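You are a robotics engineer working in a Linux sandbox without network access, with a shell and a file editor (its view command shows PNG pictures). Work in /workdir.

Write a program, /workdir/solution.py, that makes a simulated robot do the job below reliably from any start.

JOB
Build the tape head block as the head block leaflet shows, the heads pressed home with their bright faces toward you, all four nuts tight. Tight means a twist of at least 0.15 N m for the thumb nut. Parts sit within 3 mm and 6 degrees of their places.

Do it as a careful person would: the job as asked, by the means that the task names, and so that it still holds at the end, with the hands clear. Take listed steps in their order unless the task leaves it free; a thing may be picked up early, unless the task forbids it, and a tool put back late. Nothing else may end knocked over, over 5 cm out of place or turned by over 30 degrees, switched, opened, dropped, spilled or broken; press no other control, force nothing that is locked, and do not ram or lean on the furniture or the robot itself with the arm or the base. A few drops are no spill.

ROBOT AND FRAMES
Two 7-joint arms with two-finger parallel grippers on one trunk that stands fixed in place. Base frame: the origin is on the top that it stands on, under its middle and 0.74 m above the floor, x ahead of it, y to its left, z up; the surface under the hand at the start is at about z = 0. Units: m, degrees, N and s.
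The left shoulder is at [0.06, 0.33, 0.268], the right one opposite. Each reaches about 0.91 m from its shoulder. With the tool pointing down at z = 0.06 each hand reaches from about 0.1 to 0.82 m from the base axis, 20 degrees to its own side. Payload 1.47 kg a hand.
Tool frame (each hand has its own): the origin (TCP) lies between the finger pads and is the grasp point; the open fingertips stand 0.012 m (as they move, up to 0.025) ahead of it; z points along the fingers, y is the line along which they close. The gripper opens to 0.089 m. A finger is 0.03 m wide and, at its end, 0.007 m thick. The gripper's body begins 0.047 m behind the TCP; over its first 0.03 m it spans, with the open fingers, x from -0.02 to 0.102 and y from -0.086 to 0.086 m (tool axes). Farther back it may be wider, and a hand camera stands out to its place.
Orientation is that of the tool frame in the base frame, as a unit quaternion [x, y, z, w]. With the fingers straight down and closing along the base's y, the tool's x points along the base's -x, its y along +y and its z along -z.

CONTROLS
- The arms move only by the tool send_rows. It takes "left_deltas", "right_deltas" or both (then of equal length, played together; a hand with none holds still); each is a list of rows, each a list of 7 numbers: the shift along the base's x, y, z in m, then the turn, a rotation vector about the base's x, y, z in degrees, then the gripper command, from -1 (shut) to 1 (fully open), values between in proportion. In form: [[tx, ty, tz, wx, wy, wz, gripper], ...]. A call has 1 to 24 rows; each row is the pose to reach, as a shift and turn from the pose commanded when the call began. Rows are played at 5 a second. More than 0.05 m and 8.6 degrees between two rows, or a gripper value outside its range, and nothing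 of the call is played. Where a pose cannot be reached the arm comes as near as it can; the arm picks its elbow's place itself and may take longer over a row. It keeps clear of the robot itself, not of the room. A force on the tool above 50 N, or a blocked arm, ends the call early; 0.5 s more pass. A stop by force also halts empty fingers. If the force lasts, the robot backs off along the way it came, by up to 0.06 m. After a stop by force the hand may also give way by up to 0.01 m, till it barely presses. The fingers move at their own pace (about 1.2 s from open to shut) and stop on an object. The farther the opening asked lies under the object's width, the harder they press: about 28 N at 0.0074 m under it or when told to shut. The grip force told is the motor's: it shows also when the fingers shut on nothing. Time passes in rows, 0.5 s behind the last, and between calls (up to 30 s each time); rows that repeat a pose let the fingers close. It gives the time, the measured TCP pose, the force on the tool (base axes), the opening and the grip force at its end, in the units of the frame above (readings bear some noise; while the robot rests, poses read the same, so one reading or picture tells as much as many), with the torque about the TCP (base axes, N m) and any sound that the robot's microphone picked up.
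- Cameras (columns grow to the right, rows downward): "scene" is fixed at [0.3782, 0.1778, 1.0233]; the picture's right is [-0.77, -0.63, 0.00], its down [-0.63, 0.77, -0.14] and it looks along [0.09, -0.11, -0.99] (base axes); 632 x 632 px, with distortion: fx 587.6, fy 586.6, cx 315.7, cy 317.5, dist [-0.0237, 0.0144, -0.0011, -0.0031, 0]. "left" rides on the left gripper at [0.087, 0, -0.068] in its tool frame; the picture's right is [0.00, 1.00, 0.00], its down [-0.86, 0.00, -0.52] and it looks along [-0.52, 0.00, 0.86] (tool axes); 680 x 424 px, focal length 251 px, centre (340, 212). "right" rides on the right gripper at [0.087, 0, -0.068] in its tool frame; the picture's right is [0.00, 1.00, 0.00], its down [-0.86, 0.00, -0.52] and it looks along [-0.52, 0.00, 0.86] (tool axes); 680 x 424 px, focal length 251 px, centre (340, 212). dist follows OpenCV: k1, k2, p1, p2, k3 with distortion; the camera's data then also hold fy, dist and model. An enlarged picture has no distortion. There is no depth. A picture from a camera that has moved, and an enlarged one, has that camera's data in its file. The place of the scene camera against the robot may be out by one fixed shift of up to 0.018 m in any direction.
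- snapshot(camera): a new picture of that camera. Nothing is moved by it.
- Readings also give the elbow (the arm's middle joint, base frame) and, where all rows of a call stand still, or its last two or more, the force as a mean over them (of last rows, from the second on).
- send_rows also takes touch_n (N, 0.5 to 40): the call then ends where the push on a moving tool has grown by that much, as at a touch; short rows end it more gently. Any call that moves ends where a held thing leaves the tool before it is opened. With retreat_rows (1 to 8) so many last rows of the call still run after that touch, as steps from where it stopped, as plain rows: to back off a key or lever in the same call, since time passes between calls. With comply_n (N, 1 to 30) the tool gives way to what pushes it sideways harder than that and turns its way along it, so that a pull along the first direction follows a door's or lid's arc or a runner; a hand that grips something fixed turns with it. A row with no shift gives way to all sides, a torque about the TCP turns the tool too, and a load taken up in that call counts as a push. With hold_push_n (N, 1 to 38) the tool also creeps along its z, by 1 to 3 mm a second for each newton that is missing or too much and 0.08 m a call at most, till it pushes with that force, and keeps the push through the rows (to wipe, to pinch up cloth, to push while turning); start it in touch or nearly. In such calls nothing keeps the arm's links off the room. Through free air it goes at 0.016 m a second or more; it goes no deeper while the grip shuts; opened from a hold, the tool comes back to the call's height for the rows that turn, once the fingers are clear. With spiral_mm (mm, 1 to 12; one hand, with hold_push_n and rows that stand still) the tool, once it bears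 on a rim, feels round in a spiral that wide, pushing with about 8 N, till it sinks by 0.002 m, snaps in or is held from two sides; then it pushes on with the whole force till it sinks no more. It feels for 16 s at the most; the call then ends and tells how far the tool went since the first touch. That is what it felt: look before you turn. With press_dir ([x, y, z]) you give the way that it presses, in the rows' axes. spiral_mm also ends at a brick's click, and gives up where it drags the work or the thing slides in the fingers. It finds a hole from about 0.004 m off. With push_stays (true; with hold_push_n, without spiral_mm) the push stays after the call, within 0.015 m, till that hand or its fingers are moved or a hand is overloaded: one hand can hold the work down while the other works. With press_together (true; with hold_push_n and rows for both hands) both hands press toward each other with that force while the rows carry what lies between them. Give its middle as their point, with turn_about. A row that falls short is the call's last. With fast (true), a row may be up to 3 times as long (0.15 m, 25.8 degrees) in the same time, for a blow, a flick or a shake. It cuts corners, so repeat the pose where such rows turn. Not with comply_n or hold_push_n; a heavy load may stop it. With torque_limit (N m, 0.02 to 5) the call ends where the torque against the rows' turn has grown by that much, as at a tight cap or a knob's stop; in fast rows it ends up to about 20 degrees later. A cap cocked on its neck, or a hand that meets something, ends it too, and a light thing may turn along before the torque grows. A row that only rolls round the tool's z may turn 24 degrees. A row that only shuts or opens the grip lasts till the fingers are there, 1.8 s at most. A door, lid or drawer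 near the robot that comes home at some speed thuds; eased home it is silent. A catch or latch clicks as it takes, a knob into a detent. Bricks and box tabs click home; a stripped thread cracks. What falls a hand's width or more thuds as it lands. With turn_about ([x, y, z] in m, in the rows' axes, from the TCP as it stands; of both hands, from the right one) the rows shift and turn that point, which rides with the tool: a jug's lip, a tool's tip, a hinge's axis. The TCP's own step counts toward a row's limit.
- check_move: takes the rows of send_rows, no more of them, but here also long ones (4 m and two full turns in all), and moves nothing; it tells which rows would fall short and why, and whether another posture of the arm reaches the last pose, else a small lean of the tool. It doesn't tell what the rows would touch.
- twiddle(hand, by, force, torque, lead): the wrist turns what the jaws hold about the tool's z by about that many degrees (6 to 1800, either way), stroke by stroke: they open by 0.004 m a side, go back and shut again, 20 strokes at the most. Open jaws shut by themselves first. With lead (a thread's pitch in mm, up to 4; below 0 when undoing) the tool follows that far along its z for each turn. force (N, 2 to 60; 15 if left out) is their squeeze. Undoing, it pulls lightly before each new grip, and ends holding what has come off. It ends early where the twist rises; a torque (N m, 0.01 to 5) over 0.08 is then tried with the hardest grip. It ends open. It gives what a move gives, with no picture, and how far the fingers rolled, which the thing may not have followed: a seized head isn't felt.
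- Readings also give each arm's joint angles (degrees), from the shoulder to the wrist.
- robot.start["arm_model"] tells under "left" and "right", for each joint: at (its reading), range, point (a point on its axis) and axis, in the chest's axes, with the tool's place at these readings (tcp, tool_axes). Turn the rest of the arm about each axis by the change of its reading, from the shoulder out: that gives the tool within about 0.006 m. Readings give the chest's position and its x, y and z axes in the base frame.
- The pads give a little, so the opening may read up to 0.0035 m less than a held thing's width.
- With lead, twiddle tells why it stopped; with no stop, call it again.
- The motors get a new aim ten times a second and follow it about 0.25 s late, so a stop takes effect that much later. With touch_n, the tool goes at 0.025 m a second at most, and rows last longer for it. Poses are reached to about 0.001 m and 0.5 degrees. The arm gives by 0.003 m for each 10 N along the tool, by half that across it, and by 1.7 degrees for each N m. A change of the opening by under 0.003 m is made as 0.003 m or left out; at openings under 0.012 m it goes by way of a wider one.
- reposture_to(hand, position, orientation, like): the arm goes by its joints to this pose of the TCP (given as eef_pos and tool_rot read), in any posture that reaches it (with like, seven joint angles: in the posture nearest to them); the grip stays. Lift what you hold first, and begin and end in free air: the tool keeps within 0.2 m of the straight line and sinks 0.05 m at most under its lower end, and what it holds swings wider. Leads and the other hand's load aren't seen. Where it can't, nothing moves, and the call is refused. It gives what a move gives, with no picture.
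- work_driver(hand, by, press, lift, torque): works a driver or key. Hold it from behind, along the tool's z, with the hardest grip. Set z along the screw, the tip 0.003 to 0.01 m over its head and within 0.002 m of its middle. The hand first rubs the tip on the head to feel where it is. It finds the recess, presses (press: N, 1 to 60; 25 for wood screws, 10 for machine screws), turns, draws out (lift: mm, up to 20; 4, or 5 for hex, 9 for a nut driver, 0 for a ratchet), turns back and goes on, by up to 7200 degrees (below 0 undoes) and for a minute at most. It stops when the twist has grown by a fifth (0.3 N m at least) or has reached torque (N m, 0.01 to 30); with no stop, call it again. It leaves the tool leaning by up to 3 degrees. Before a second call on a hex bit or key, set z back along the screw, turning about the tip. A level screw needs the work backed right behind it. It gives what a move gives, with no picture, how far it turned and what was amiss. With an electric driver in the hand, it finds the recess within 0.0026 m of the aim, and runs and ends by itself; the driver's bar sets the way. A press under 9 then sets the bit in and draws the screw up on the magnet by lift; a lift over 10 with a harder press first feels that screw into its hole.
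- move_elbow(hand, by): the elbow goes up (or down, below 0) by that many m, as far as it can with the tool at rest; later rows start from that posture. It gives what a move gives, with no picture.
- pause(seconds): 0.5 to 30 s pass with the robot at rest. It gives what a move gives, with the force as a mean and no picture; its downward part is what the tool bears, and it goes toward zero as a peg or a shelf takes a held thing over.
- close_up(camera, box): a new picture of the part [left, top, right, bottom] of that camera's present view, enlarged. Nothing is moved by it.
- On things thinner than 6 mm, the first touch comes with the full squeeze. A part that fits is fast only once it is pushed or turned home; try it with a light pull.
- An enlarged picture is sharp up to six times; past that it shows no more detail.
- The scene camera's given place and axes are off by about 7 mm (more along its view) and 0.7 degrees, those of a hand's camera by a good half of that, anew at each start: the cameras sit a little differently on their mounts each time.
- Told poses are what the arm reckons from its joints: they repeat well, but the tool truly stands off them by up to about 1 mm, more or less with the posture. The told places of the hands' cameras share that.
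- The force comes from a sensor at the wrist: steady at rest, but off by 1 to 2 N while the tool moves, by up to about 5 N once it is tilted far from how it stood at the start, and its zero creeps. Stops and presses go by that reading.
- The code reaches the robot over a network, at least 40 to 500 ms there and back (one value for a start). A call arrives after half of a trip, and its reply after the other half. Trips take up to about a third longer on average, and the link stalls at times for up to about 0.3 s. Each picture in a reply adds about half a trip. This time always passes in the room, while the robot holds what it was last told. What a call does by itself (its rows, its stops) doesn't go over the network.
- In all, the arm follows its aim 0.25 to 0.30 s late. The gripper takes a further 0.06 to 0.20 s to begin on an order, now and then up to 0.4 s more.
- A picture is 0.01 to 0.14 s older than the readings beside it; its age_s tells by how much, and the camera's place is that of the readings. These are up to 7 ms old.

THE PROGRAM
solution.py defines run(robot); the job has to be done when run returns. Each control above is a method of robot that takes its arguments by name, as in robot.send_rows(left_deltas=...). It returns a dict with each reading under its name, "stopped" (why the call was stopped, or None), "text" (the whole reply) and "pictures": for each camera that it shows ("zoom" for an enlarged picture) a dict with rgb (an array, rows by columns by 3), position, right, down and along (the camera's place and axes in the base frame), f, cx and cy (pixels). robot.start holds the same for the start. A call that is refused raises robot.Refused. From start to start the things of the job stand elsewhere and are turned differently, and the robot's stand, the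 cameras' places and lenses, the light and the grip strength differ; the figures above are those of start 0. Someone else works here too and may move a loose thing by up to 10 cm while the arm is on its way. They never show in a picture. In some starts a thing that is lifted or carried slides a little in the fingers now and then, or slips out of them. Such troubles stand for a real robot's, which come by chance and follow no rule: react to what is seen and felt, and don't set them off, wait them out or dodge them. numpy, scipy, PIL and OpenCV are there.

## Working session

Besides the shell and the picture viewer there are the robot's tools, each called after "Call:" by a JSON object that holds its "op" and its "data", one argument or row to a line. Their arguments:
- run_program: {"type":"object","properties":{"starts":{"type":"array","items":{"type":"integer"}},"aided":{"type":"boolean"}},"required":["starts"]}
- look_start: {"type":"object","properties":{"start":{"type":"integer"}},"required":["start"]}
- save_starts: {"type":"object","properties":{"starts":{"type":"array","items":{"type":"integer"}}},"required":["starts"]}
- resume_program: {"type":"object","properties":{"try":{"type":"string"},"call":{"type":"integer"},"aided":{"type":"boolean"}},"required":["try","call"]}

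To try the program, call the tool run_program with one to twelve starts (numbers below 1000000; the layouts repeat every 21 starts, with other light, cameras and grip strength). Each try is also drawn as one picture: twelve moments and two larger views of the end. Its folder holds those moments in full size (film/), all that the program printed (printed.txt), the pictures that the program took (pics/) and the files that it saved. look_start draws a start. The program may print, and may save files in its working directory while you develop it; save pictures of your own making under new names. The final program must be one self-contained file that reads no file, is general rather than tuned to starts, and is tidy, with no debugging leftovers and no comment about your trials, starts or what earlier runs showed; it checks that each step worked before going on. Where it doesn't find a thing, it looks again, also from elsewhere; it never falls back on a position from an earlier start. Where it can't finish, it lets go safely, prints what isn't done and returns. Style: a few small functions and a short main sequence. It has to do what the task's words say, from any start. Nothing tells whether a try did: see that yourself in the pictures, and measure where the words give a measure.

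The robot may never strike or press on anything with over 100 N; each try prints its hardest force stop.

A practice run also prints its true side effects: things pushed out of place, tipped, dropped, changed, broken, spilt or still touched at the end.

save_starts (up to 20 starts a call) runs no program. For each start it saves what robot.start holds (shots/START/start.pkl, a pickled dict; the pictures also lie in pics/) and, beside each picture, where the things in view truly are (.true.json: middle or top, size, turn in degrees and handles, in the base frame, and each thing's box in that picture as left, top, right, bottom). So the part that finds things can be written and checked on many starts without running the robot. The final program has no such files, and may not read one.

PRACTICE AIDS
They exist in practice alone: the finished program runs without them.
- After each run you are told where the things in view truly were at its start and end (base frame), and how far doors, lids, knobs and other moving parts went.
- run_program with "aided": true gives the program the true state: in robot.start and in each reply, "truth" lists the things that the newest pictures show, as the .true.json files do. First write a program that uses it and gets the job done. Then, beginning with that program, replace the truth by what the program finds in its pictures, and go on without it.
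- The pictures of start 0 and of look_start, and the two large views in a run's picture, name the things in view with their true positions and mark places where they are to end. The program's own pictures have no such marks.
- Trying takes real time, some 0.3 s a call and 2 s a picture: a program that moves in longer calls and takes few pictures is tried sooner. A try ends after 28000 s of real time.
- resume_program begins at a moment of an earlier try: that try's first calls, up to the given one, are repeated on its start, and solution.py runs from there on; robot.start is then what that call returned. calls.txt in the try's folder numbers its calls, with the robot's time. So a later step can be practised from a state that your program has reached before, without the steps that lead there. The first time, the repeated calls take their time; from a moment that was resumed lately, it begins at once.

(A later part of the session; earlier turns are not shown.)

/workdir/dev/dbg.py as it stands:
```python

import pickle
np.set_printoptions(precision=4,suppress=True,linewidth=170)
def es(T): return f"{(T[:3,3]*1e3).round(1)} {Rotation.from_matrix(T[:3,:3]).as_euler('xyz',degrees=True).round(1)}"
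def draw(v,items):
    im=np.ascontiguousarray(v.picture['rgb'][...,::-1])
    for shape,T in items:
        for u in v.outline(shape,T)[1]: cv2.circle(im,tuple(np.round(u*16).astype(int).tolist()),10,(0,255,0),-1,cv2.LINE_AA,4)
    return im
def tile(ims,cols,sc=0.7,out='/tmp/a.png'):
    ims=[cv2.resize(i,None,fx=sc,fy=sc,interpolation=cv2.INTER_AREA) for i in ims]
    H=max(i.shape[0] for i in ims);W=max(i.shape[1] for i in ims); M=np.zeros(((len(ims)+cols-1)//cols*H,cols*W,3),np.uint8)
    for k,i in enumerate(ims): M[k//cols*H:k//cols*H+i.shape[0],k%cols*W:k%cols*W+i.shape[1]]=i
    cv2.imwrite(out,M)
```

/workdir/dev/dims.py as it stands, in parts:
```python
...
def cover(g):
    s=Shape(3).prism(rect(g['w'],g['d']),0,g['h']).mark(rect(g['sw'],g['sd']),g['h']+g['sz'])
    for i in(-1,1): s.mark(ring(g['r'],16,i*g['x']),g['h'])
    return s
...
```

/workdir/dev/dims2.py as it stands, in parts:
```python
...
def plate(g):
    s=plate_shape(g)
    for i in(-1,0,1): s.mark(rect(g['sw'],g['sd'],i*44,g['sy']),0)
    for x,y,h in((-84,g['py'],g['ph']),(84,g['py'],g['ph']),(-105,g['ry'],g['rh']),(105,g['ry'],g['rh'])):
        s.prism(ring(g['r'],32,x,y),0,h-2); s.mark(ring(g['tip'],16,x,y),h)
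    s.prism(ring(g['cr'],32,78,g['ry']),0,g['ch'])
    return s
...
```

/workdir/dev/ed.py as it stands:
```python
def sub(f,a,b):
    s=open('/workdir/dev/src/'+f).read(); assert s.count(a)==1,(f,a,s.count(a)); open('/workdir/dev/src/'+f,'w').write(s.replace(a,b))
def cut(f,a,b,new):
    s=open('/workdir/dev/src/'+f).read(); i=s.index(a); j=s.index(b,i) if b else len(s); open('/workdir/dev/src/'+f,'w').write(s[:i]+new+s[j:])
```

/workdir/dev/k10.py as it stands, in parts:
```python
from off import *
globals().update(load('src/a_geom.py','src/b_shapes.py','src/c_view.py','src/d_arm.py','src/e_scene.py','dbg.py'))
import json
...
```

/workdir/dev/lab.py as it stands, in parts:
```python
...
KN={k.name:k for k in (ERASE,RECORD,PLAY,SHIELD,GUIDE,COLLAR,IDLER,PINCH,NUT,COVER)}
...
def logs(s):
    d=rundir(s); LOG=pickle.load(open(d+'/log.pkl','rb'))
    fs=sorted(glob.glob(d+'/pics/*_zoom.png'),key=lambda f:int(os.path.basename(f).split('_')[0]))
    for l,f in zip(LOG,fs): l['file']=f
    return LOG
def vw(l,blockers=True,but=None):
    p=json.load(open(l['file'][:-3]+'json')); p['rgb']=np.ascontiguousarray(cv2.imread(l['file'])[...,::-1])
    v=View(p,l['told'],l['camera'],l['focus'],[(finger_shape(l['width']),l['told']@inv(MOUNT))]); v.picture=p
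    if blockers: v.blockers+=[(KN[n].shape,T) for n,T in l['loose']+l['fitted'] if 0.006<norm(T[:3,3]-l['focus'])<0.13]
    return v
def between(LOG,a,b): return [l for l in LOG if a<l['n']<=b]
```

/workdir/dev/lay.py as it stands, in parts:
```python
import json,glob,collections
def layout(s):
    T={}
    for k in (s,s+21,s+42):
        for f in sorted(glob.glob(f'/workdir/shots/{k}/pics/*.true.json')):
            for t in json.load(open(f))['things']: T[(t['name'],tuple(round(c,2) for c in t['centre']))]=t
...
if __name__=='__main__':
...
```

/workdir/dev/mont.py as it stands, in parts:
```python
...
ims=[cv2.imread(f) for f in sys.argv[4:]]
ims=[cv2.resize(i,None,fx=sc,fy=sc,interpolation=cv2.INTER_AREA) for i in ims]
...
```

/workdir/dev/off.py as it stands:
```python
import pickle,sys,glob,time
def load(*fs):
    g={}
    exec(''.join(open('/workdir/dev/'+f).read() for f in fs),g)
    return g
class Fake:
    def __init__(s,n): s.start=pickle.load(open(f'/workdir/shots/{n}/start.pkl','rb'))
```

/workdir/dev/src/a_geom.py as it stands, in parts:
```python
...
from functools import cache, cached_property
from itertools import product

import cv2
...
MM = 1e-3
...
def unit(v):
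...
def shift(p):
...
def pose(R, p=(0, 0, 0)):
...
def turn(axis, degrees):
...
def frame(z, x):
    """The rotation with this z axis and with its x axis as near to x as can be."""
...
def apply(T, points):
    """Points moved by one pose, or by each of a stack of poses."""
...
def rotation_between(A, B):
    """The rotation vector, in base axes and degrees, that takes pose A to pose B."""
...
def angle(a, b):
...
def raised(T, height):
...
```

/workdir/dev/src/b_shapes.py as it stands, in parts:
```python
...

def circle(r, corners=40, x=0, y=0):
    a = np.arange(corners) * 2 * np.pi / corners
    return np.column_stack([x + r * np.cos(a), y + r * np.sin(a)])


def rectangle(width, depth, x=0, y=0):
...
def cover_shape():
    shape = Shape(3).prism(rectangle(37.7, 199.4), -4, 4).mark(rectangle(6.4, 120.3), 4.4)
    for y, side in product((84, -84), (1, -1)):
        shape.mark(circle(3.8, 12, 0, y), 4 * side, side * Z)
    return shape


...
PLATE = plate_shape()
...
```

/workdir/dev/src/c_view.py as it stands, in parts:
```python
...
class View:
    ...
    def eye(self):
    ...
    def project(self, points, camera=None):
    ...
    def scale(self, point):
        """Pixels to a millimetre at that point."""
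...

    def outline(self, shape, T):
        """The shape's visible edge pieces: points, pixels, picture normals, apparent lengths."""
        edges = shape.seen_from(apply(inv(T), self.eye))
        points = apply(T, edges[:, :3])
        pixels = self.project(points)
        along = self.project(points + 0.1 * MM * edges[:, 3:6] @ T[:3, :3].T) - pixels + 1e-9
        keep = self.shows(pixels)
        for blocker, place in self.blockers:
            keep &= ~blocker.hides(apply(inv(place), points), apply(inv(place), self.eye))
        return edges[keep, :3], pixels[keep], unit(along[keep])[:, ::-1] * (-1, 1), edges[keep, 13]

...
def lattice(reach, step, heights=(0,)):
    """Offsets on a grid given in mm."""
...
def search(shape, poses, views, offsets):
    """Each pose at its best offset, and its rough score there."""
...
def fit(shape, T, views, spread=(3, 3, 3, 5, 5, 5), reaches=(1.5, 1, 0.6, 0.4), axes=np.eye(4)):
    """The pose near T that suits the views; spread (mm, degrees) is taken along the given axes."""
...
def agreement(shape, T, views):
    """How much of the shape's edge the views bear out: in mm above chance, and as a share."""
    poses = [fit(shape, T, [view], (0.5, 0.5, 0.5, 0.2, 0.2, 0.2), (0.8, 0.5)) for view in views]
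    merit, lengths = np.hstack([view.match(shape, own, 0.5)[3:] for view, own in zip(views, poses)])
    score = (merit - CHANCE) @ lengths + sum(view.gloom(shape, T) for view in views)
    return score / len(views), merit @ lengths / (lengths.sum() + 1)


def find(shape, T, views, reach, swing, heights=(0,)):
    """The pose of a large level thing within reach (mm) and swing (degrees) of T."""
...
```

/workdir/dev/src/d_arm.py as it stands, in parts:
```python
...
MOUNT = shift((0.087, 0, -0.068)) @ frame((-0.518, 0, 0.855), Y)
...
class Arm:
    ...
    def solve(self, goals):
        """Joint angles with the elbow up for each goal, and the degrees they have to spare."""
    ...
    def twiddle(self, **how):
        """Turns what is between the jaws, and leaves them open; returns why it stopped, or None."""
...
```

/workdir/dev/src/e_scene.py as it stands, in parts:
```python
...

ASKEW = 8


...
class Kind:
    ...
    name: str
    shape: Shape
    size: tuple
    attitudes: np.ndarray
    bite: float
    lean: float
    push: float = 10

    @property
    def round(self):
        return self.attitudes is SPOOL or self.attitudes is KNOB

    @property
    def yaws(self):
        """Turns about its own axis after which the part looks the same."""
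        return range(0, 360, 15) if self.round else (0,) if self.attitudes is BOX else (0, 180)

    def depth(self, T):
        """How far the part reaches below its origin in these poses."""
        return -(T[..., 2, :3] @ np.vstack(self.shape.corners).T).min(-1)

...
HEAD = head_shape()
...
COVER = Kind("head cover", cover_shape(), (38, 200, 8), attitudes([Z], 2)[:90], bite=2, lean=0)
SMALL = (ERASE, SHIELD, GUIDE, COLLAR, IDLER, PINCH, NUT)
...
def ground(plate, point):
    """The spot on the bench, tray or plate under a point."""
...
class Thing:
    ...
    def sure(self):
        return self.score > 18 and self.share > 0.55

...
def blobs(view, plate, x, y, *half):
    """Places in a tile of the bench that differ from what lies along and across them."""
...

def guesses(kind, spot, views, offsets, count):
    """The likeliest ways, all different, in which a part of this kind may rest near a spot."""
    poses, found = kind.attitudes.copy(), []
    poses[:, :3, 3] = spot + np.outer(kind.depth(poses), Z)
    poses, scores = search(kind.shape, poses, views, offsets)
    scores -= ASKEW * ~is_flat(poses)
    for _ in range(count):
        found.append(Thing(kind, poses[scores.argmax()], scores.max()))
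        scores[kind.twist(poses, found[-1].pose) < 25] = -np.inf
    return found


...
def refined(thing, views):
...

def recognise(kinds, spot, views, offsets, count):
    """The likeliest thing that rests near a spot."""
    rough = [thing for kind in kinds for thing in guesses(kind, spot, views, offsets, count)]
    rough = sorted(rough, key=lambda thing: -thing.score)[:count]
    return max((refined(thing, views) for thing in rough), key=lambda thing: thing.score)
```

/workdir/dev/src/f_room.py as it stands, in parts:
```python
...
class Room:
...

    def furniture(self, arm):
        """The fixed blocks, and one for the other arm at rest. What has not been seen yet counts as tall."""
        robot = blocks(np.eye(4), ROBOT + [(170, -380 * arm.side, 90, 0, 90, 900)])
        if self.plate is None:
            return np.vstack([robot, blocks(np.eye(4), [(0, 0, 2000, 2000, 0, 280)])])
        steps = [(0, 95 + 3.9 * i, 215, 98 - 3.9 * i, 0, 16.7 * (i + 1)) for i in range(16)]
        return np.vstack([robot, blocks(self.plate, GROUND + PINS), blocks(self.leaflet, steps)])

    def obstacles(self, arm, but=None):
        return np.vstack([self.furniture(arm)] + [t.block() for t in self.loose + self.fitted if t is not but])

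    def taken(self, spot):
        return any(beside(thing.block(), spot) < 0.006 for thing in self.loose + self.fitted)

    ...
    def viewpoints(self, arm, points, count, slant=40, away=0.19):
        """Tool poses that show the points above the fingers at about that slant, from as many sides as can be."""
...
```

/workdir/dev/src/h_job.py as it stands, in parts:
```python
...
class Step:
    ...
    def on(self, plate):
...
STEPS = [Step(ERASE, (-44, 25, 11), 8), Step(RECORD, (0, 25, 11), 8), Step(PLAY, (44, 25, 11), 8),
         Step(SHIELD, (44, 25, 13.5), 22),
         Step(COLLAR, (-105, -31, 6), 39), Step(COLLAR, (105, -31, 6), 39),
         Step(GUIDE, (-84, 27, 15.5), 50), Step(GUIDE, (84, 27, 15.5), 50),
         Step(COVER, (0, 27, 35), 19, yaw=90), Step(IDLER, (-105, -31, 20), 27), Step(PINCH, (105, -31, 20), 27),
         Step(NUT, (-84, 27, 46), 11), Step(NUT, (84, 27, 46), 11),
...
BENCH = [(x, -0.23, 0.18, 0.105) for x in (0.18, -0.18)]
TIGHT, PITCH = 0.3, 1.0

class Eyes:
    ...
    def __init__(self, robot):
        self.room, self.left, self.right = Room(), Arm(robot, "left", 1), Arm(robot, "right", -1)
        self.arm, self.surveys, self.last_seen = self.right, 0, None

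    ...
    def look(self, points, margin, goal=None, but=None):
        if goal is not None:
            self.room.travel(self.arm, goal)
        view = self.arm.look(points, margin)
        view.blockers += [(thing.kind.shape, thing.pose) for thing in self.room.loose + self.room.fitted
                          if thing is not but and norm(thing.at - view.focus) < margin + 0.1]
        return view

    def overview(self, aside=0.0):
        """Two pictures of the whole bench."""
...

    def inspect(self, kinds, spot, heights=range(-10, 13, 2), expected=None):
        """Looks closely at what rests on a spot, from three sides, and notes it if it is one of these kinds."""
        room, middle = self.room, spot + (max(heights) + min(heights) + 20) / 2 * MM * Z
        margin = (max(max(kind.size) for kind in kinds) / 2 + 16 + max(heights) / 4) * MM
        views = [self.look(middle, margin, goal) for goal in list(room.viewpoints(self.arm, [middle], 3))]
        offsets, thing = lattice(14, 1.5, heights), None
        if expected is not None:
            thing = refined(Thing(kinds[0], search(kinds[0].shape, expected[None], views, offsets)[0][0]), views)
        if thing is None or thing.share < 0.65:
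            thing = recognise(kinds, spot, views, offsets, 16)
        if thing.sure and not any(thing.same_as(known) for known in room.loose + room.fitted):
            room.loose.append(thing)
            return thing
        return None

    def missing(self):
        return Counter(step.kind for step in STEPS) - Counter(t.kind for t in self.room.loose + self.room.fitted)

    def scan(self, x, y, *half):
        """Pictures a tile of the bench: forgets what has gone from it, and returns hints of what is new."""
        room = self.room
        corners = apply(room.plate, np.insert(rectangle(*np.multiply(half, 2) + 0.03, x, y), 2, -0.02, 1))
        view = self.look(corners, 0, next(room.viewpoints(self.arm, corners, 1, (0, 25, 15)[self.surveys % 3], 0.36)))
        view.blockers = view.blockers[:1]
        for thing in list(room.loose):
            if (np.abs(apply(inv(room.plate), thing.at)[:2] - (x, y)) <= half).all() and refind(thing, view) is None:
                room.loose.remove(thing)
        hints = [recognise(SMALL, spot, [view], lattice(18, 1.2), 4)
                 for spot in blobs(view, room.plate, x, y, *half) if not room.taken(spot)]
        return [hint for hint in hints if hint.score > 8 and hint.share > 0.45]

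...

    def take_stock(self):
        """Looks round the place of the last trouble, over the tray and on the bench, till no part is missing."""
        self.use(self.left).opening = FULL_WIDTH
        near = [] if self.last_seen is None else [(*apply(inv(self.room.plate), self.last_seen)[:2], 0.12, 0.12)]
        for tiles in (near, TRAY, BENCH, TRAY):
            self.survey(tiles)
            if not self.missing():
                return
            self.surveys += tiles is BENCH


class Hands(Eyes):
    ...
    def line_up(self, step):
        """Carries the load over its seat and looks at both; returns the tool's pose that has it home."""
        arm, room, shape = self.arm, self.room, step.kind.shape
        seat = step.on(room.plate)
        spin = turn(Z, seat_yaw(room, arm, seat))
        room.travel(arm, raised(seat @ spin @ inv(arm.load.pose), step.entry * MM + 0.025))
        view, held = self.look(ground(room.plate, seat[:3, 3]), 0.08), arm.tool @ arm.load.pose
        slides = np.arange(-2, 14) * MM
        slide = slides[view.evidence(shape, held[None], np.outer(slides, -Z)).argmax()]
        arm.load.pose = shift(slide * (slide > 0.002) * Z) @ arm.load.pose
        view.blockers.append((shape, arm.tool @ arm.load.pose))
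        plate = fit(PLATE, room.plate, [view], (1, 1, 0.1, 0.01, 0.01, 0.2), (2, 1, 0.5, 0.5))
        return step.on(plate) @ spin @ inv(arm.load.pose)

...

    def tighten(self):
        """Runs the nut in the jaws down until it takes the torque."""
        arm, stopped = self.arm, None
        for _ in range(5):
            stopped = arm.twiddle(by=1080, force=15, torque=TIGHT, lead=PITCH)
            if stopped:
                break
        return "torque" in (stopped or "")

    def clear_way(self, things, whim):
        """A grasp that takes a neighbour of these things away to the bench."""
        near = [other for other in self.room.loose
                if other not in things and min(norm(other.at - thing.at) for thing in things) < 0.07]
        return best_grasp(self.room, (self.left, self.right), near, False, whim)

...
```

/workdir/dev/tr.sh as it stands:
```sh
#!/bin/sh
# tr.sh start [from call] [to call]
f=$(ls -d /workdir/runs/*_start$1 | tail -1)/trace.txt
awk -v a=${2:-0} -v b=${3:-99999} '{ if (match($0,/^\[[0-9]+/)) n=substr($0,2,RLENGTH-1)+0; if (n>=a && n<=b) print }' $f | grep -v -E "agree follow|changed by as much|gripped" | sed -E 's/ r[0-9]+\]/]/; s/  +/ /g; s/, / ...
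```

View /tmp/a.png

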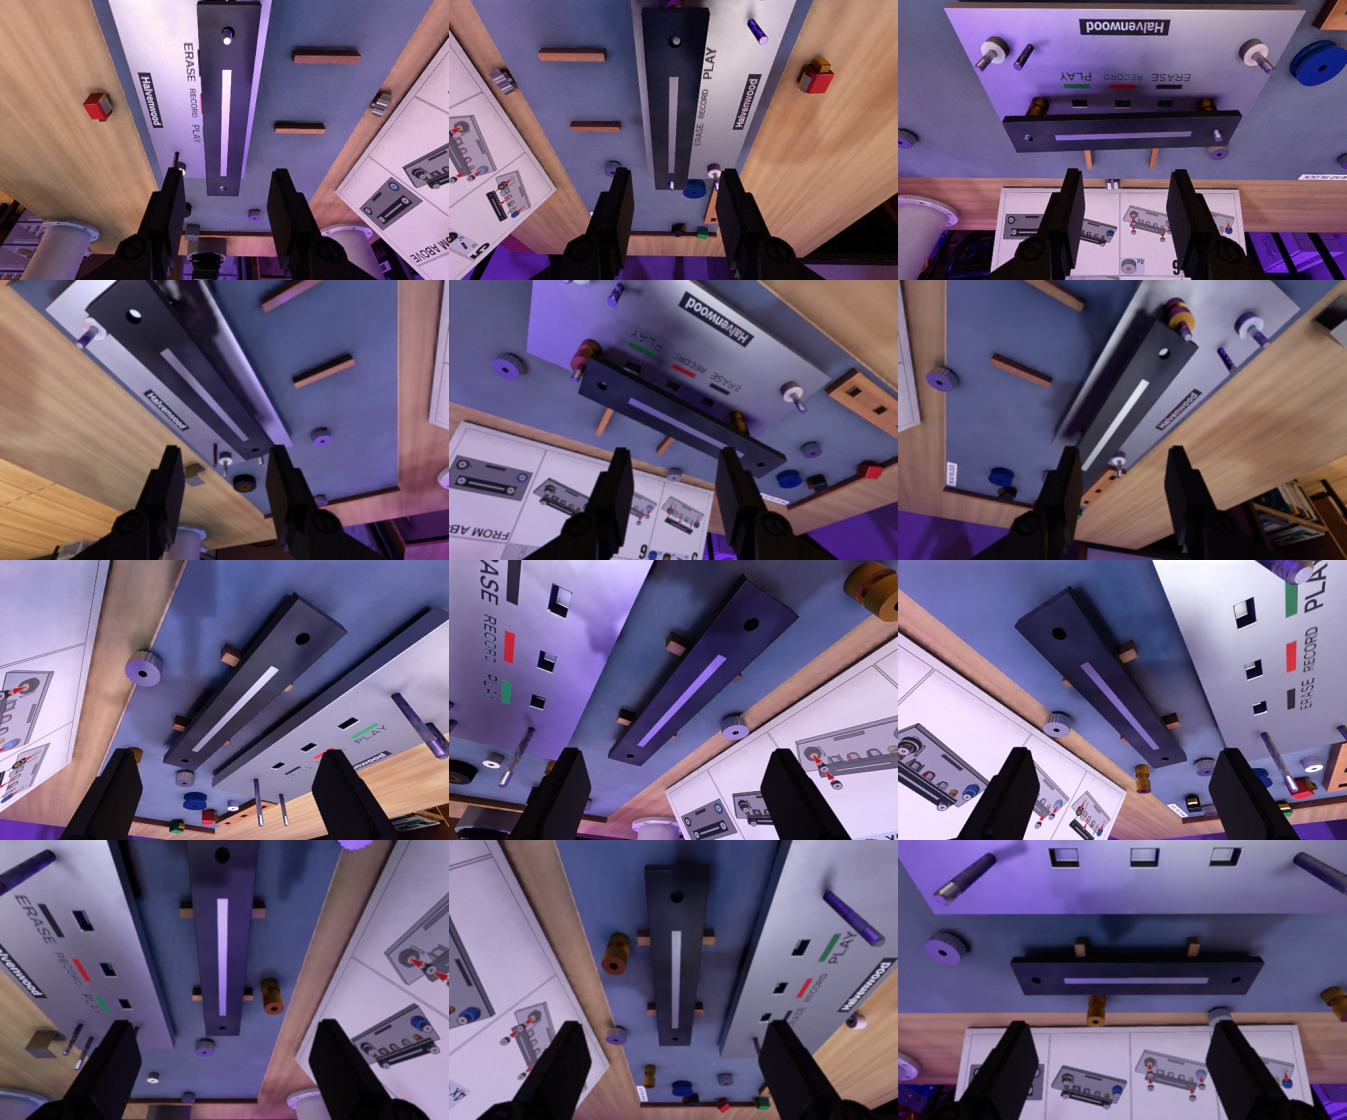

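```bash
cd /workdir/dev; ./py - <<'E'
from ed import *
sub('c_view.py','(0.5, 0.5, 0.5, 0.2, 0.2, 0.2), (0.8, 0.5))','(1.5, 1.5, 1.5, 0.2, 0.2, 0.2), (2, 1.2, 0.8, 0.5))')
sub('e_scene.py','self.score > 18 and','self.score > 20 and')
E
cat > /tmp/t3.py <<'E'
from lab import *
import time
sh=COVER.shape
for s in (210,211,212,219,222,223,224,225,226,228):
    LOG=logs(s); ov=[i for i,l in enumerate(LOG) if l['by']=='<listcomp>' or l['by']=='overview']
    for i in ov[4::2]:
        L=LOG[i:i+2]; V=[vw(l) for l in L]; plate=L[0]['plate']
        tr=[t for l in LOG[i:i+5] for t in l['truth'] if t['name']=='head cover'][-1]
        r=[]
        for side in (0.1,-0.1):
            t0=time.time(); T=find(sh,plate@shift((0,side,-0.014)),V,200,90,(-12,0,12))
            r.append(f"{((T[:3,3]-tr['centre'])*1e3).round()} {agreement(sh,T,V)[1]:.2f}")
        print(s,L[0]['n'],tr['centre'],tr['tilt'],*r,round(time.time()-t0,1),flush=True)
E
./py /tmp/t3.py
```

```text
210 68 [0.465, -0.125, 0.027] 0 [ -3.  -5. -20.] 0.60 [-33. 197.   5.] 0.55 4.7
210 92 [0.465, -0.125, 0.027] 0 [ -3.  -5. -19.] 0.62 [-22. 197.   5.] 0.54 4.5
210 326 [0.465, -0.125, 0.027] 0 [ -3.  -5. -17.] 0.61 [-20. 197.   2.] 0.54 4.5
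210 358 [0.465, -0.125, 0.027] 0 [ -3.  -5. -20.] 0.62 [ -0.  33. -18.] 0.46 4.3
210 509 [0.465, -0.125, 0.027] 0 [ -3.  -5. -17.] 0.61 [-11. 197.   3.] 0.55 3.7
210 587 [0.465, -0.125, 0.027] 0 [ -3. -11. -19.] 0.59 [ -9.  33. -17.] 0.46 4.5
210 669 [0.465, -0.125, 0.027] 0 [ -2.  -5. -15.] 0.83 [ 40. 198.   2.] 0.55 4.9
210 694 [0.465, -0.125, 0.027] 0 [-0. -3. -5.] 0.85 [ -2.  33. -21.] 0.46 5.1
211 67 [0.465, -0.125, 0.027] 0 [-2. -5. -8.] 0.77 [-34. 198.  -3.] 0.53 4.9
212 73 [0.465, -0.125, 0.027] 0 [  4.  -7. -18.] 0.60 [  1.  36. -18.] 0.51 5.4
212 97 [0.465, -0.125, 0.027] 0 [ 0.  1. -1.] 0.85 [-33. 200.   4.] 0.57 5.1
219 66 [0.465, -0.125, 0.027] 0 [-11.  -2.  -6.] 0.64 [ 0. 36. -5.] 0.47 5.0
219 414 [0.484, -0.034, 0.077] 7 [ -9. -17. -79.] 0.46 [ -9. -17. -79.] 0.46 5.1
219 455 [0.484, -0.034, 0.077] 7 [ -33. -180.  -61.] 0.49 [ -7.  -2. -65.] 0.45 5.1
219 516 [0.484, -0.034, 0.077] 7 [ -9. -16. -74.] 0.48 [ -8. -21. -76.] 0.49 5.5
219 540 [0.484, -0.034, 0.077] 7 [ -9. -16. -73.] 0.47 [ -9. -21. -76.] 0.49 4.8
219 608 [0.484, -0.034, 0.077] 7 [ 18.   4. -59.] 0.51 [-10. -17. -76.] 0.47 5.2
219 657 [0.484, -0.034, 0.077] 7 [ 17.   3. -49.] 0.51 [ -8. -18. -65.] 0.46 4.9
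219 729 [0.484, -0.032, 0.077] 7 [-10. -17. -70.] 0.52 [ -8. -15. -66.] 0.53 4.6
222 69 [0.515, -0.125, 0.027] 0 [-1. -0.  1.] 0.84 [ 35. 198.   5.] 0.54 4.6
223 69 [0.465, -0.125, 0.027] 0 [ 0. -1.  0.] 0.86 [ 9. -1. -0.] 0.74 4.6
224 71 [0.465, -0.125, 0.027] 0 [ 0. -1. -3.] 0.85 [ 0. 36. -5.] 0.45 4.5
224 487 [0.466, -0.033, 0.07] 3 [-18. -21. -75.] 0.48 [-13. -14. -56.] 0.62 4.9
224 537 [0.466, -0.033, 0.07] 3 [ 11. -16. -61.] 0.59 [-13. -14. -57.] 0.59 4.8
224 612 [0.466, -0.033, 0.07] 3 [-18. -20. -73.] 0.51 [-18. -20. -73.] 0.51 4.1
224 642 [0.466, -0.033, 0.07] 3 [ 12. -15. -61.] 0.59 [-14. -15. -60.] 0.57 5.0
224 712 [0.466, -0.033, 0.07] 3 [-16.   0. -70.] 0.49 [-13. -14. -55.] 0.62 5.2
224 765 [0.466, -0.033, 0.07] 3 [ 11. -16. -61.] 0.63 [-12. -13. -52.] 0.60 5.4
225 66 [0.465, -0.125, 0.027] 0 [-1. -1. -1.] 0.77 [-40. 183. -19.] 0.60 5.3
226 64 [0.465, -0.125, 0.027] 0 [ 0. -1. -0.] 0.83 [-0. 36. -3.] 0.43 5.3
228 75 [0.465, -0.125, 0.027] 0 [ 0. -5. -6.] 0.77 [-34. 198.  -1.] 0.53 5.1
```

```bash
cd /workdir/dev; ./py - <<'E'
from ed import *
sub('c_view.py','''    def outline(self, shape, T):''','''    def stripes(self):
        """For each thin bright line on a darker ground, the rays to its two ends."""
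        size = int(16 * self.scale(self.focus))
        ridge = cv2.morphologyEx(np.log(self.image.mean(2) + 10), cv2.MORPH_TOPHAT, np.ones((size, size)))
        for level in (0.25, 0.5, 0.8):
            for contour in cv2.findContours(np.uint8(ridge > level), cv2.RETR_LIST, cv2.CHAIN_APPROX_NONE)[0]:
                middle, sides, slope = cv2.minAreaRect(contour)
                if max(sides) > max(3 * size, 7 * min(sides)):
                    along = turn(Z, slope)[:2, np.argmax(sides)] * max(sides) / 2
                    ends = np.insert((middle + np.outer((1, -1), along) - self.centre) / self.f, 2, 1, axis=1)
                    yield unit(ends @ self.camera[:3, :3].T)

    def outline(self, shape, T):''')
sub('e_scene.py','''def guesses(kind, spot, views, offsets, count):
    """The likeliest ways, all different, in which a part of this kind may rest near a spot."""
''','''def crossing(eyes, rays):
    """The point nearest to these lines of sight, and by how much they miss it."""
    across = np.eye(3) - rays[:, :, None] * rays[:, None]
    point = np.linalg.solve(across.sum(0), (across @ eyes[..., None]).sum(0))[:, 0]
    return point, norm(across @ (point - eyes)[..., None])


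def cover_guesses(views):
    """Poses for the cover, wherever two views show a stripe of the right length."""
    for a, b in combinations(views, 2):
        for first, second, order in product(a.stripes(), b.stripes(), (1, -1)):
            ends, misses = zip(*(crossing(np.array([a.eye, b.eye]), np.array(rays))
                                 for rays in zip(first, second[::order])))
            way = ends[1] - ends[0]
            if max(misses) < 0.004 and abs(norm(way) - STRIPE * MM) < 0.007 and abs(way[2]) < 0.07:
                level = pose(frame(way, np.cross(way, Z)), np.mean(ends, axis=0)) @ turn(X, 90)
                poses = np.array([level @ turn(Y, roll) @ shift(-0.0044 * Z) for roll in (0, 15, -15, 30, -30)])
                yield max((Thing(COVER, T, *agreement(COVER.shape, T, [a, b])) for T in poses), key=BY_SCORE)


def guesses(kind, spot, views, offsets, count):
    """The likeliest ways, all different, in which a part of this kind may rest near a spot."""
    if kind is COVER:
        return cover_guesses(views)
''')
sub('e_scene.py','''    rough = sorted(rough, key=lambda thing: -thing.score)[:count]
    return max((refined(thing, views) for thing in rough), key=lambda thing: thing.score)''','''    rough = sorted(rough, key=BY_SCORE)[-count:]
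    return max((refined(thing, views) for thing in rough), key=BY_SCORE, default=Thing(kinds[0], shift(spot)))''')
sub('e_scene.py','ASKEW = 8\n','ASKEW, BY_SCORE = 8, attrgetter("score")\n')
sub('a_geom.py','from itertools import product\n','from itertools import combinations, product\nfrom operator import attrgetter\n')
sub('b_shapes.py','rectangle(6.4, 120.3), 4.4)','rectangle(6.4, STRIPE), 4.4)')
sub('b_shapes.py','''def circle(r,''','''STRIPE = 120.3


def circle(r,''')
E
cat > /tmp/t3.py <<'E'
from lab import *
import time
sh=COVER.shape
def show(V,tr):
    t0=time.time(); n=len(list(cover_guesses(V))); t=recognise([COVER],np.zeros(3),V,None,4)
    return f"{n} {((t.at-tr['centre'])*1e3).round()} t{angle(t.pose[:3,2],Z):.1f} {t.score:.0f} {t.share:.2f} {time.time()-t0:.0f}s"
for s in (210,211,212,219,222,223,224,225,226,228)[int(sys.argv[1])::2]:
    LOG=logs(s); ov=[i for i,l in enumerate(LOG) if l['by']=='<listcomp>' or l['by']=='overview']
    I=ov[4::2]
    for i in I[:2]+I[2:][-1:]:
        V=[vw(l) for l in LOG[i:i+2]]
        tr=[t for l in LOG[i:i+5] for t in l['truth'] if t['name']=='head cover'][-1]
        print(s,LOG[i]['n'],tr['tilt'],show(V,tr),'|',show([vw(l) for l in LOG[i+2:i+5]],tr) if len(LOG)>i+4 else '',flush=True)
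E
./py /tmp/t3.py 0 > /tmp/o0.txt 2>&1 & ./py /tmp/t3.py 1 > /tmp/o1.txt 2>&1; wait; cat /tmp/o0.txt /tmp/o1.txt
```

```text
210 68 0 6 [ 1. -1.  2.] t1.4 384 0.85 5s | 24 [ 0. -1. -1.] t0.0 372 0.87 19s
210 92 0 6 [ 1. -1.  1.] t0.5 382 0.86 5s | 16 [ 0. -1. -1.] t0.0 397 0.89 12s
210 694 0 6 [ 1. -1.  1.] t1.1 389 0.86 6s | 27 [ 0. -1. -0.] t0.1 394 0.89 27s
212 73 0 6 [0. 2. 3.] t3.0 387 0.86 5s | 27 [-1.  1. -1.] t0.2 352 0.92 23s
212 97 0 6 [0. 2. 2.] t1.9 381 0.86 5s | 27 [-0.  1. -1.] t0.4 364 0.92 23s
222 69 0 9 [-1. -0.  1.] t0.8 373 0.85 7s | 27 [-0. -1. -1.] t0.2 387 0.86 22s
224 71 0 9 [ 1. -0.  1.] t0.6 383 0.86 7s | 27 [ 0.  0. -1.] t0.2 360 0.91 20s
224 487 3 6 [1. 0. 0.] t4.7 401 0.93 5s | 6 [-0.  0. -0.] t2.9 305 0.90 7s
224 765 3 6 [1. 0. 0.] t4.7 392 0.92 6s | 
226 64 0 9 [ 1. -0.  2.] t2.0 360 0.83 7s | 27 [ 1.  0. -1.] t0.2 393 0.89 22s
211 67 0 4 [-1. -3. -3.] t1.0 315 0.78 4s | 27 [-2. -1. -1.] t0.2 396 0.88 20s
219 66 0 4 [-0.  0. -1.] t0.3 295 0.75 3s | 27 [ 1. -0. -1.] t0.1 310 0.85 20s
219 414 7 2 [ 1.  0. -0.] t8.9 335 0.84 2s | 0 [-484.   34.  -77.] t0.0 0 0.00 0s
219 729 7 4 [ 1. -0. -1.] t10.3 333 0.84 4s | 
223 69 0 9 [ 0. -0.  1.] t1.4 394 0.87 7s | 27 [ 0. -1. -0.] t0.3 403 0.88 22s
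225 66 0 6 [-1.  1.  3.] t2.7 319 0.78 5s | 21 [-1.  1. -0.] t0.1 387 0.89 18s
228 75 0 4 [-1. -3. -0.] t2.4 316 0.77 4s | 27 [-1. -2. -0.] t0.1 381 0.84 22s
```

```bash
cd /workdir/dev; cat > /tmp/t3.py <<'E'
from lab import *
sh=COVER.shape; ims=[]
for s in (210,211,212,219,222,223,224,225,226,228):
    l=[l for l in logs(s) if l['by']=='line_up' and l['load'][0]=='head cover'][0]
    v=vw(l); v.blockers=v.blockers[:1]; tool=l['told']@inv(MOUNT); H=l['load'][1]; held=tool@H
    T=fit(sh,held,[v],(1,3,2,2,0.2,1),(3,2,1,0.6,0.4),held)
    v.blockers+=[(KN[n].shape,P) for n,P in l['fitted']]+[(sh,T)]
    P=fit(PLATE,l['plate'],[v],(1,1,0.1,0.01,0.01,0.2),(2,1,0.5,0.5))
    v.blockers=v.blockers[:1]
    print(s,'cover',es(inv(held)@T),round(agreement(sh,T,[v])[1],2),'plate',es(inv(l['plate'])@P),'yaw rel',round(rotation_between(STEPS[8].on(P),T)[2],2))
    if s in (212,224,211,226): ims.append(draw(v,[(sh,T),(PLATE,P)]))
tile(ims,2,0.9)
E
./py /tmp/t3.py
```

```text
210 cover [ 0.   0.9 -0.5] [-0.6 -0.   0.2] 0.94 plate [ 0.1 -0.   0. ] [-0. -0.  0.] yaw rel -179.93
211 cover [ 0.2  0.3 -0.3] [-0.8  0.   0.2] 0.93 plate [ 0.1 -0.1 -0. ] [0.  0.  0.1] yaw rel 179.99
212 cover [ 0.2  0.2 -0.1] [-0.4  0.  -0. ] 0.94 plate [-0.2  0.2 -0. ] [0.  0.  0.1] yaw rel 179.83
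219 cover [ 0.4  0.1 -0.6] [-0.5  0.  -0.1] 0.9 plate [ 0.3  0.1 -0. ] [0.  0.  0.2] yaw rel 179.68
222 cover [-0.3  0.4 -0.4] [-0.6  0.   0.2] 0.9 plate [0.4 0.1 0. ] [-0.  -0.   0.1] yaw rel -179.77
223 cover [-0.1  0.  -0.1] [-0.5  0.  -0.2] 0.96 plate [ 0.3 -0.1 -0. ] [ 0. -0. -0.] yaw rel 179.81
224 cover [-0.2  0.2 -0.3] [-0.4  0.   0.2] 0.94 plate [-0.   0.3 -0. ] [ 0. -0.  0.] yaw rel 179.9
225 cover [-0.2  0.6 -0.8] [-0.7  0.  -0.1] 0.98 plate [ 0.3 -0.1  0. ] [ 0.  -0.   0.1] yaw rel 179.81
226 cover [-0.5  0.2 -0.2] [-0.3  0.  -0.2] 0.9 plate [-0.1  0.3  0. ] [-0.  -0.  -0.1] yaw rel -179.85
228 cover [ 0.3  0.8 -1. ] [-0.8  0.   0.2] 0.89 plate [ 0.2 -0.2 -0. ] [0.  0.  0.1] yaw rel -179.72
```

View /tmp/a.png

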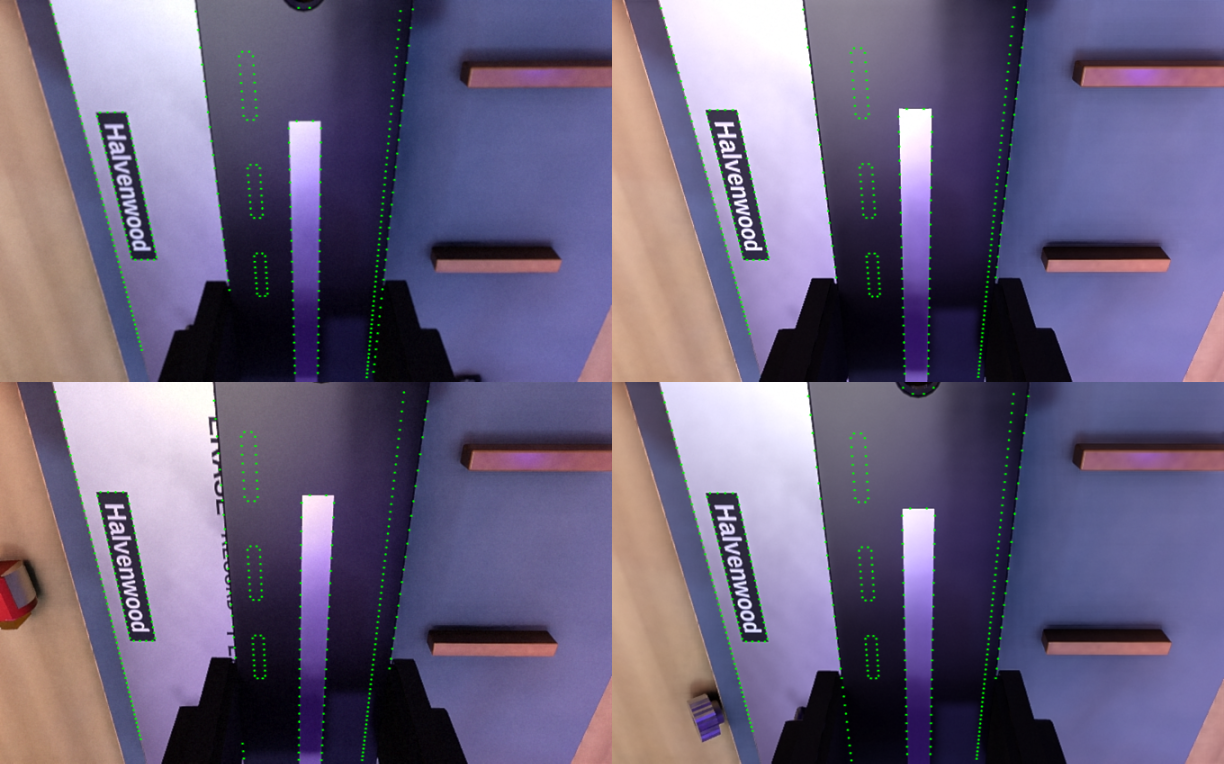

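```bash
cd /workdir/dev; cat > /tmp/t3.py <<'E'
from lab import *
ims=[]
LOG=logs(224); P=np.array([0.452,-0.21,0.011])
for l in LOG:
    if l['by']!='scan' or l['n']>310: continue
    v=vw(l,False); plate=l['plate']; c=apply(inv(plate),l['focus'])
    half=(0.105,0.18) if c[1]>0 else (0.18,0.105)
    if not (np.abs(apply(inv(plate),P)[:2]-c[:2])<np.add(half,0.004)).all(): continue
    B=[b for b in blobs(v,plate,c[0],c[1],*half) if norm(b[:2]-P[:2])<0.03]
    print(l['n'],np.round(B,3),[(t.kind.name,(t.at*1e3).round(),round(t.score),round(t.share,2)) for t in (recognise(SMALL,b,[v],lattice(18,1.2),4) for b in B)])
    im=draw(v,[]); cv2.circle(im,tuple(v.project(P).round().astype(int).tolist()),25,(0,255,0),1); ims.append(im)
L=[l for l in between(logs('/workdir/runs/019_start203'),430,442) if l['by']=='inspect'][-3:]
V=[vw(l) for l in L]; t=recognise(SMALL,ground(L[0]['plate'],L[0]['focus']),V,lattice(14,1.5,range(-10,13,2)),16); print(t.kind.name,t.score,t.share)
ims+=[draw(v,[(t.kind.shape,t.pose)]) for v in V]
tile(ims,3,0.66)
E
./py /tmp/t3.py
```

```text
89 [[ 0.445 -0.201 -0.001]] [('erase head', array([ 447., -209.,   13.]), 5, np.float64(0.49))]
254 [[ 0.463 -0.201 -0.001]] [('hum shield', array([ 476., -210.,   16.]), 28, np.float64(0.64))]
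tape guide 8.128613952266925 0.47520060848089396
```

View /tmp/a.png

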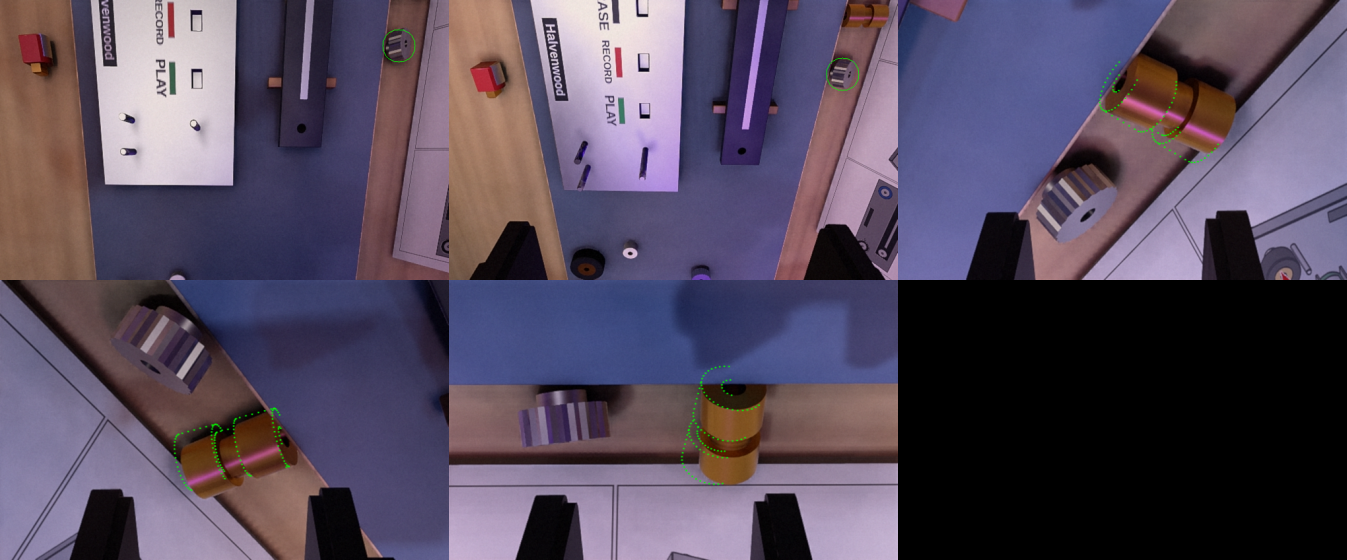

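```bash
cd /workdir; dev/tr.sh 224 70 312 130 | grep -E "see|stock" | cut -c1-125; for s in 211 212 219 222 223 225 226 228; do echo $s $(dev/tr.sh $s | awk '/stock/{exit} / see /{if($NF<0.56 || $(NF-1)<20) print $4,$5,$6=="" ? "" : $6}' | sed -E 's/(thumb|nylon|tape|head|hum|erase|record|play) //g; s/\.[0-9]//g'); done
```

```text
[83 160s] see head cover [465.5,-124.6,26.2] t0 y90 err [0.5,0.4,-0.8] true t0 y180.0 354 0.90
[101 247s] see pinch roller [205.5,45.6,16.5] t0 y48 err [0.5,0.6,-1.5] true t0 y180.0 76 0.69
[108 270s] see idler roller [646.6,7.3,17.6] t0 y26 err [0.6,0.3,-0.4] true t0 y133.0 121 0.90
[115 291s] see record head [446.7,111.1,10.7] t90 y-84 err [0.7,-0.2,-0.3] true t90 y80.0 64 0.73
[127 318s] see play head [824.2,42.2,19.4] t90 y-94 err [0.2,0.9,-1.6] true t90 y-94.0 59 0.75
[136 344s] see tape guide [678.5,-118.6,25.2] t0 y1 err [0.5,0.4,-0.8] true t0 y-128.0 79 0.91
[142 362s] see hum shield [110.5,29.8,22.6] t0 y-102 err [0.5,0.8,-1.4] true t0 y-103.0 76 0.78
[152 389s] see erase head [811.6,-12.4,19.5] t90 y38 err [0.1,0.8,-1.5] true t90 y38.0 63 0.76
[163 420s] see tape guide [500.6,-214.9,8.0] t90 y-1 err [0.6,1.1,-1.0] true t90 y180.0 70 0.83
[171 440s] see thumb nut [787.6,-135.7,16.2] t0 y108 err [0.6,0.3,-0.8] true t0 y-24.0 47 0.78
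[180 472s] see thumb nut [185.5,-98.3,16.6] t0 y117 err [0.5,0.7,-0.4] true t0 y-138.0 50 0.82
[189 501s] see thumb nut [595.3,-117.6,16.5] t0 y108 err [0.3,0.4,-0.5] true t0 y115.0 58 0.88
[199 530s] see nylon collar [717.4,-136.6,15.0] t0 y37 err [0.4,0.4,-1.0] true t0 y164.0 51 0.91
[207 552s] see nylon collar [230.4,-9.4,15.1] t0 y83 err [0.4,0.6,-0.9] true t0 y180.0 45 0.85
[215 577s] see nylon collar [497.8,-224.7,7.6] t90 y170 err [-219.2,-87.7,-8.4] true t0 y164.0 7 0.54
[222 600s] see nylon collar [755.1,56.9,26.0] t90 y-0 err [38.1,193.9,10.0] true t0 y164.0 -2 0.38
[229 616s] see pinch roller [805.7,-188.7,30.1] t90 y-0 err [600.7,-233.7,12.1] true t0 y180.0 11 0.45
[238 640s] see nylon collar [639.0,49.9,20.3] t90 y156 err [-78.0,186.9,4.3] true t0 y164.0 -5 0.35
[246 668s] see nylon collar [704.0,49.8,24.3] t90 y97 err [-13.0,186.8,8.3] true t0 y164.0 -8 0.30
[269 749s] see hum shield [483.6,-217.1,11.0] t49 y92 err [373.6,-246.1,-13.0] true t0 y-103.0 10 0.51
[276 768s] see pinch roller [806.0,-188.6,30.2] t90 y-0 err [601.0,-233.6,12.2] true t0 y180.0 11 0.46
[285 791s] see thumb nut [765.2,-187.0,11.9] t90 y-1 err [-21.8,-51.0,-5.1] true t0 y-24.0 5 0.44
[293 815s] see thumb nut [688.6,46.7,31.6] t90 y2 err [93.6,164.7,14.6] true t0 y115.0 -5 0.35
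[301 834s] see record head [637.0,50.2,11.1] t90 y-92 err [199.0,-60.9,0.1] true t90 y80.0 2 0.41
[310 854s] see record head [74.0,-29.5,11.2] t90 y-1 err [-367.9,-136.5,0.2] true t90 y80.0 -3 0.38
[310 854s] stock missing ['thumb nut'] 14
211 [694,22,23] nut [774,-189,18] nut [761,-189,16]
212 cover [462,-122,9] collar [778,-187,5] collar [637,50,20] collar [636,69,20]
219 nut [775,-188,18] collar [626,56,27] nut [814,-187,16] nut [776,-188,18]
222 collar [690,-60,8] nut [862,-188,17] [812,-192,21] collar [798,27,19] collar [693,54,16]
223 nut [813,-188,24] collar [760,-188,14] collar [786,-192,7] collar [754,54,25] collar [46,-8,11]
225 collar [696,49,19]
226 collar [756,-127,30] nut [817,-188,19] collar [760,41,23] nut [621,-249,23] collar [640,49,20]
228 collar [751,53,31] nut [810,-190,19]
```

```bash
cd /workdir/dev; ./py - <<'E'
from ed import *
cut('h_job.py','    def inspect(self, kinds','    def missing(self):','''    def inspect(self, kinds, spot, heights=range(-10, 13, 2), expected=None):
        """Looks closely at what rests near a spot, from three sides, and notes it if it is one of these kinds."""
        room, middle = self.room, spot + (max(heights) + min(heights) + 20) / 2 * MM * Z
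        radius = max(max(kind.size) for kind in kinds) / 2 * MM
        goals = list(room.viewpoints(self.arm, middle + np.insert(circle(0.7 * radius, 8), 2, 0, 1), 3))
        views = [self.look(middle, radius + (20 + max(heights) / 4) * MM, goal) for goal in goals]
        offsets, thing = lattice(20, 1.5, heights), None
        if expected is not None:
            thing = refined(Thing(kinds[0], search(kinds[0].shape, expected[None], views, offsets)[0][0]), views)
        if thing is None or thing.share < 0.65:
            thing = recognise(kinds, spot, views, offsets, 16, room.known)
        if thing.sure and not any(map(thing.same_as, room.known)):
            room.loose.append(thing)
            return thing
        return None

''')
cut('h_job.py','        hints = [recognise(SMALL, spot, [view]','    def take_stock','''        return [(recognise(SMALL, spot, [view], lattice(18, 1.2), 4, room.known).score, spot)
                for spot in blobs(view, room.plate, x, y, *half) if not room.taken(spot)]

    def promise(self, score, spot):
        """Spots that were inspected in vain count for less, and so does the plate's own print."""
        on_plate = spot[2] > self.room.plate[2, 3] - MM
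        return score - 25 * on_plate - 15 * sum(norm(spot - barren) < 0.02 for barren in self.barren)

    def survey(self, tiles):
        """Scans the tiles and inspects the likeliest spots, until too many have come to nothing."""
        room, hints, patience = self.room, [], len(self.barren) + len(tiles)
        for tile in tiles:
            with suppress(Trouble):
                hints += self.scan(*tile)
        if COVER in self.missing() and (cover := recognise([COVER], Z, self.overview(), None, 4, [])).sure:
            self.inspect([COVER], cover.at - 0.01 * Z)
        for score, spot in sorted(hints, key=lambda hint: -self.promise(*hint)):
            if score > 0 and self.missing() and len(self.barren) <= patience and not room.taken(spot):
                with suppress(Trouble):
                    if not self.inspect(SMALL, spot):
                        self.barren.append(spot)

''')
sub('h_job.py','self.arm, self.surveys, self.last_seen = self.right, 0, None','self.arm, self.surveys, self.barren, self.last_seen = self.right, 0, [], None')
sub('h_job.py','for thing in self.room.loose + self.room.fitted\n','for thing in self.room.known\n')
sub('h_job.py','for t in self.room.loose + self.room.fitted)','for t in self.room.known)')
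sub('h_job.py','and returns hints of what is new."""','and scores the spots where something is new."""')
sub('f_room.py','''    def furniture(self, arm):''','''    @property
    def known(self):
        return self.loose + self.fitted

    def furniture(self, arm):''')
sub('f_room.py','for t in self.loose + self.fitted if','for t in self.known if')
sub('f_room.py','for thing in self.loose + self.fitted)','for thing in self.known)')
sub('e_scene.py','''def recognise(kinds, spot, views, offsets, count):
    """The likeliest thing that rests near a spot."""
    rough = [thing for kind in kinds for thing in guesses(kind, spot, views, offsets, count)]
''','''def recognise(kinds, spot, views, offsets, count, known):
    """The likeliest thing that rests near a spot and is not known yet."""
    rough = [thing for kind in kinds for thing in guesses(kind, spot, views, offsets, count)
             if not any(map(thing.same_as, known))]
''')
cut('h_job.py','        slides = np.arange(-2, 14)','        view.blockers.append((shape, arm.tool','''        slide = max((0, 3, 6, 9, 12), key=lambda mm: agreement(shape, raised(held, -mm * MM), [view])[0] - mm)
        arm.load.pose = raised(arm.load.pose, slide * MM)
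''')
cut('h_job.py','    def tighten(self):','    def clear_way','''    def tighten(self):
        """Runs the nut in the jaws down until it takes the torque; a weak grip may prove only the lesser ones."""
        for torque in TORQUES:
            if stopped := self.arm.twiddle(by=1080, force=15, torque=torque, lead=PITCH):
                return "torque" in stopped
        return False

''')
sub('h_job.py','TIGHT, PITCH = 0.3, 1.0','TORQUES, PITCH = (0.3, 0.3, 0.3, 0.23, 0.19), 1.0')
E
cat > /tmp/t3.py <<'E'
from lab import *
import collections
C=collections.Counter()
for d in sorted(glob.glob('/workdir/runs/0[12][179]_start*'))[int(sys.argv[1])::2]:
    if not os.path.exists(d+'/log.pkl') or '/011_' in d: continue
    for l in logs(d):
        if l['by']!='line_up': continue
        k=KN[l['load'][0]]; v=vw(l); tool=l['told']@inv(MOUNT); held=tool@l['load'][1]
        v.blockers=v.blockers[:1]
        sc=[agreement(k.shape,raised(held,-mm*MM),[v])[0]-mm for mm in (0,3,6,9,12)]
        ts=[t for t in l['truth'] if t['name']==k.name]; mid=apply(held,[0,0,-0.004]) if k.shape is HEAD else held[:3,3]
        dz=min(ts,key=lambda t:norm(mid-t['centre']))['centre'][2]-mid[2] if ts else 0
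        C[k.name,int(np.argmax(sc))]+=1
        if np.argmax(sc) or abs(dz)>0.0025: print(d[-12:],l['n'],k.name,np.round(sc),round(dz*1e3,1))
print(dict(C))
E
./py /tmp/t3.py 0 > /tmp/o0.txt 2>&1 & ./py /tmp/t3.py 1 > /tmp/o1.txt 2>&1; wait; cat /tmp/o0.txt /tmp/o1.txt | cut -c1-700
```

```text
017_start171 350 hum shield [ 57.  60. -28. -33. -27.] -0.2
{('erase head', 0): 12, ('record head', 0): 4, ('play head', 0): 4, ('hum shield', 1): 1, ('hum shield', 0): 4, ('nylon collar', 0): 10, ('tape guide', 0): 10, ('head cover', 0): 5, ('idler roller', 0): 4, ('pinch roller', 0): 4, ('thumb nut', 0): 7}
{('erase head', 0): 10, ('record head', 0): 3, ('play head', 0): 3, ('hum shield', 0): 3, ('nylon collar', 0): 10, ('tape guide', 0): 10, ('head cover', 0): 5, ('idler roller', 0): 3, ('pinch roller', 0): 3, ('thumb nut', 0): 6}
```

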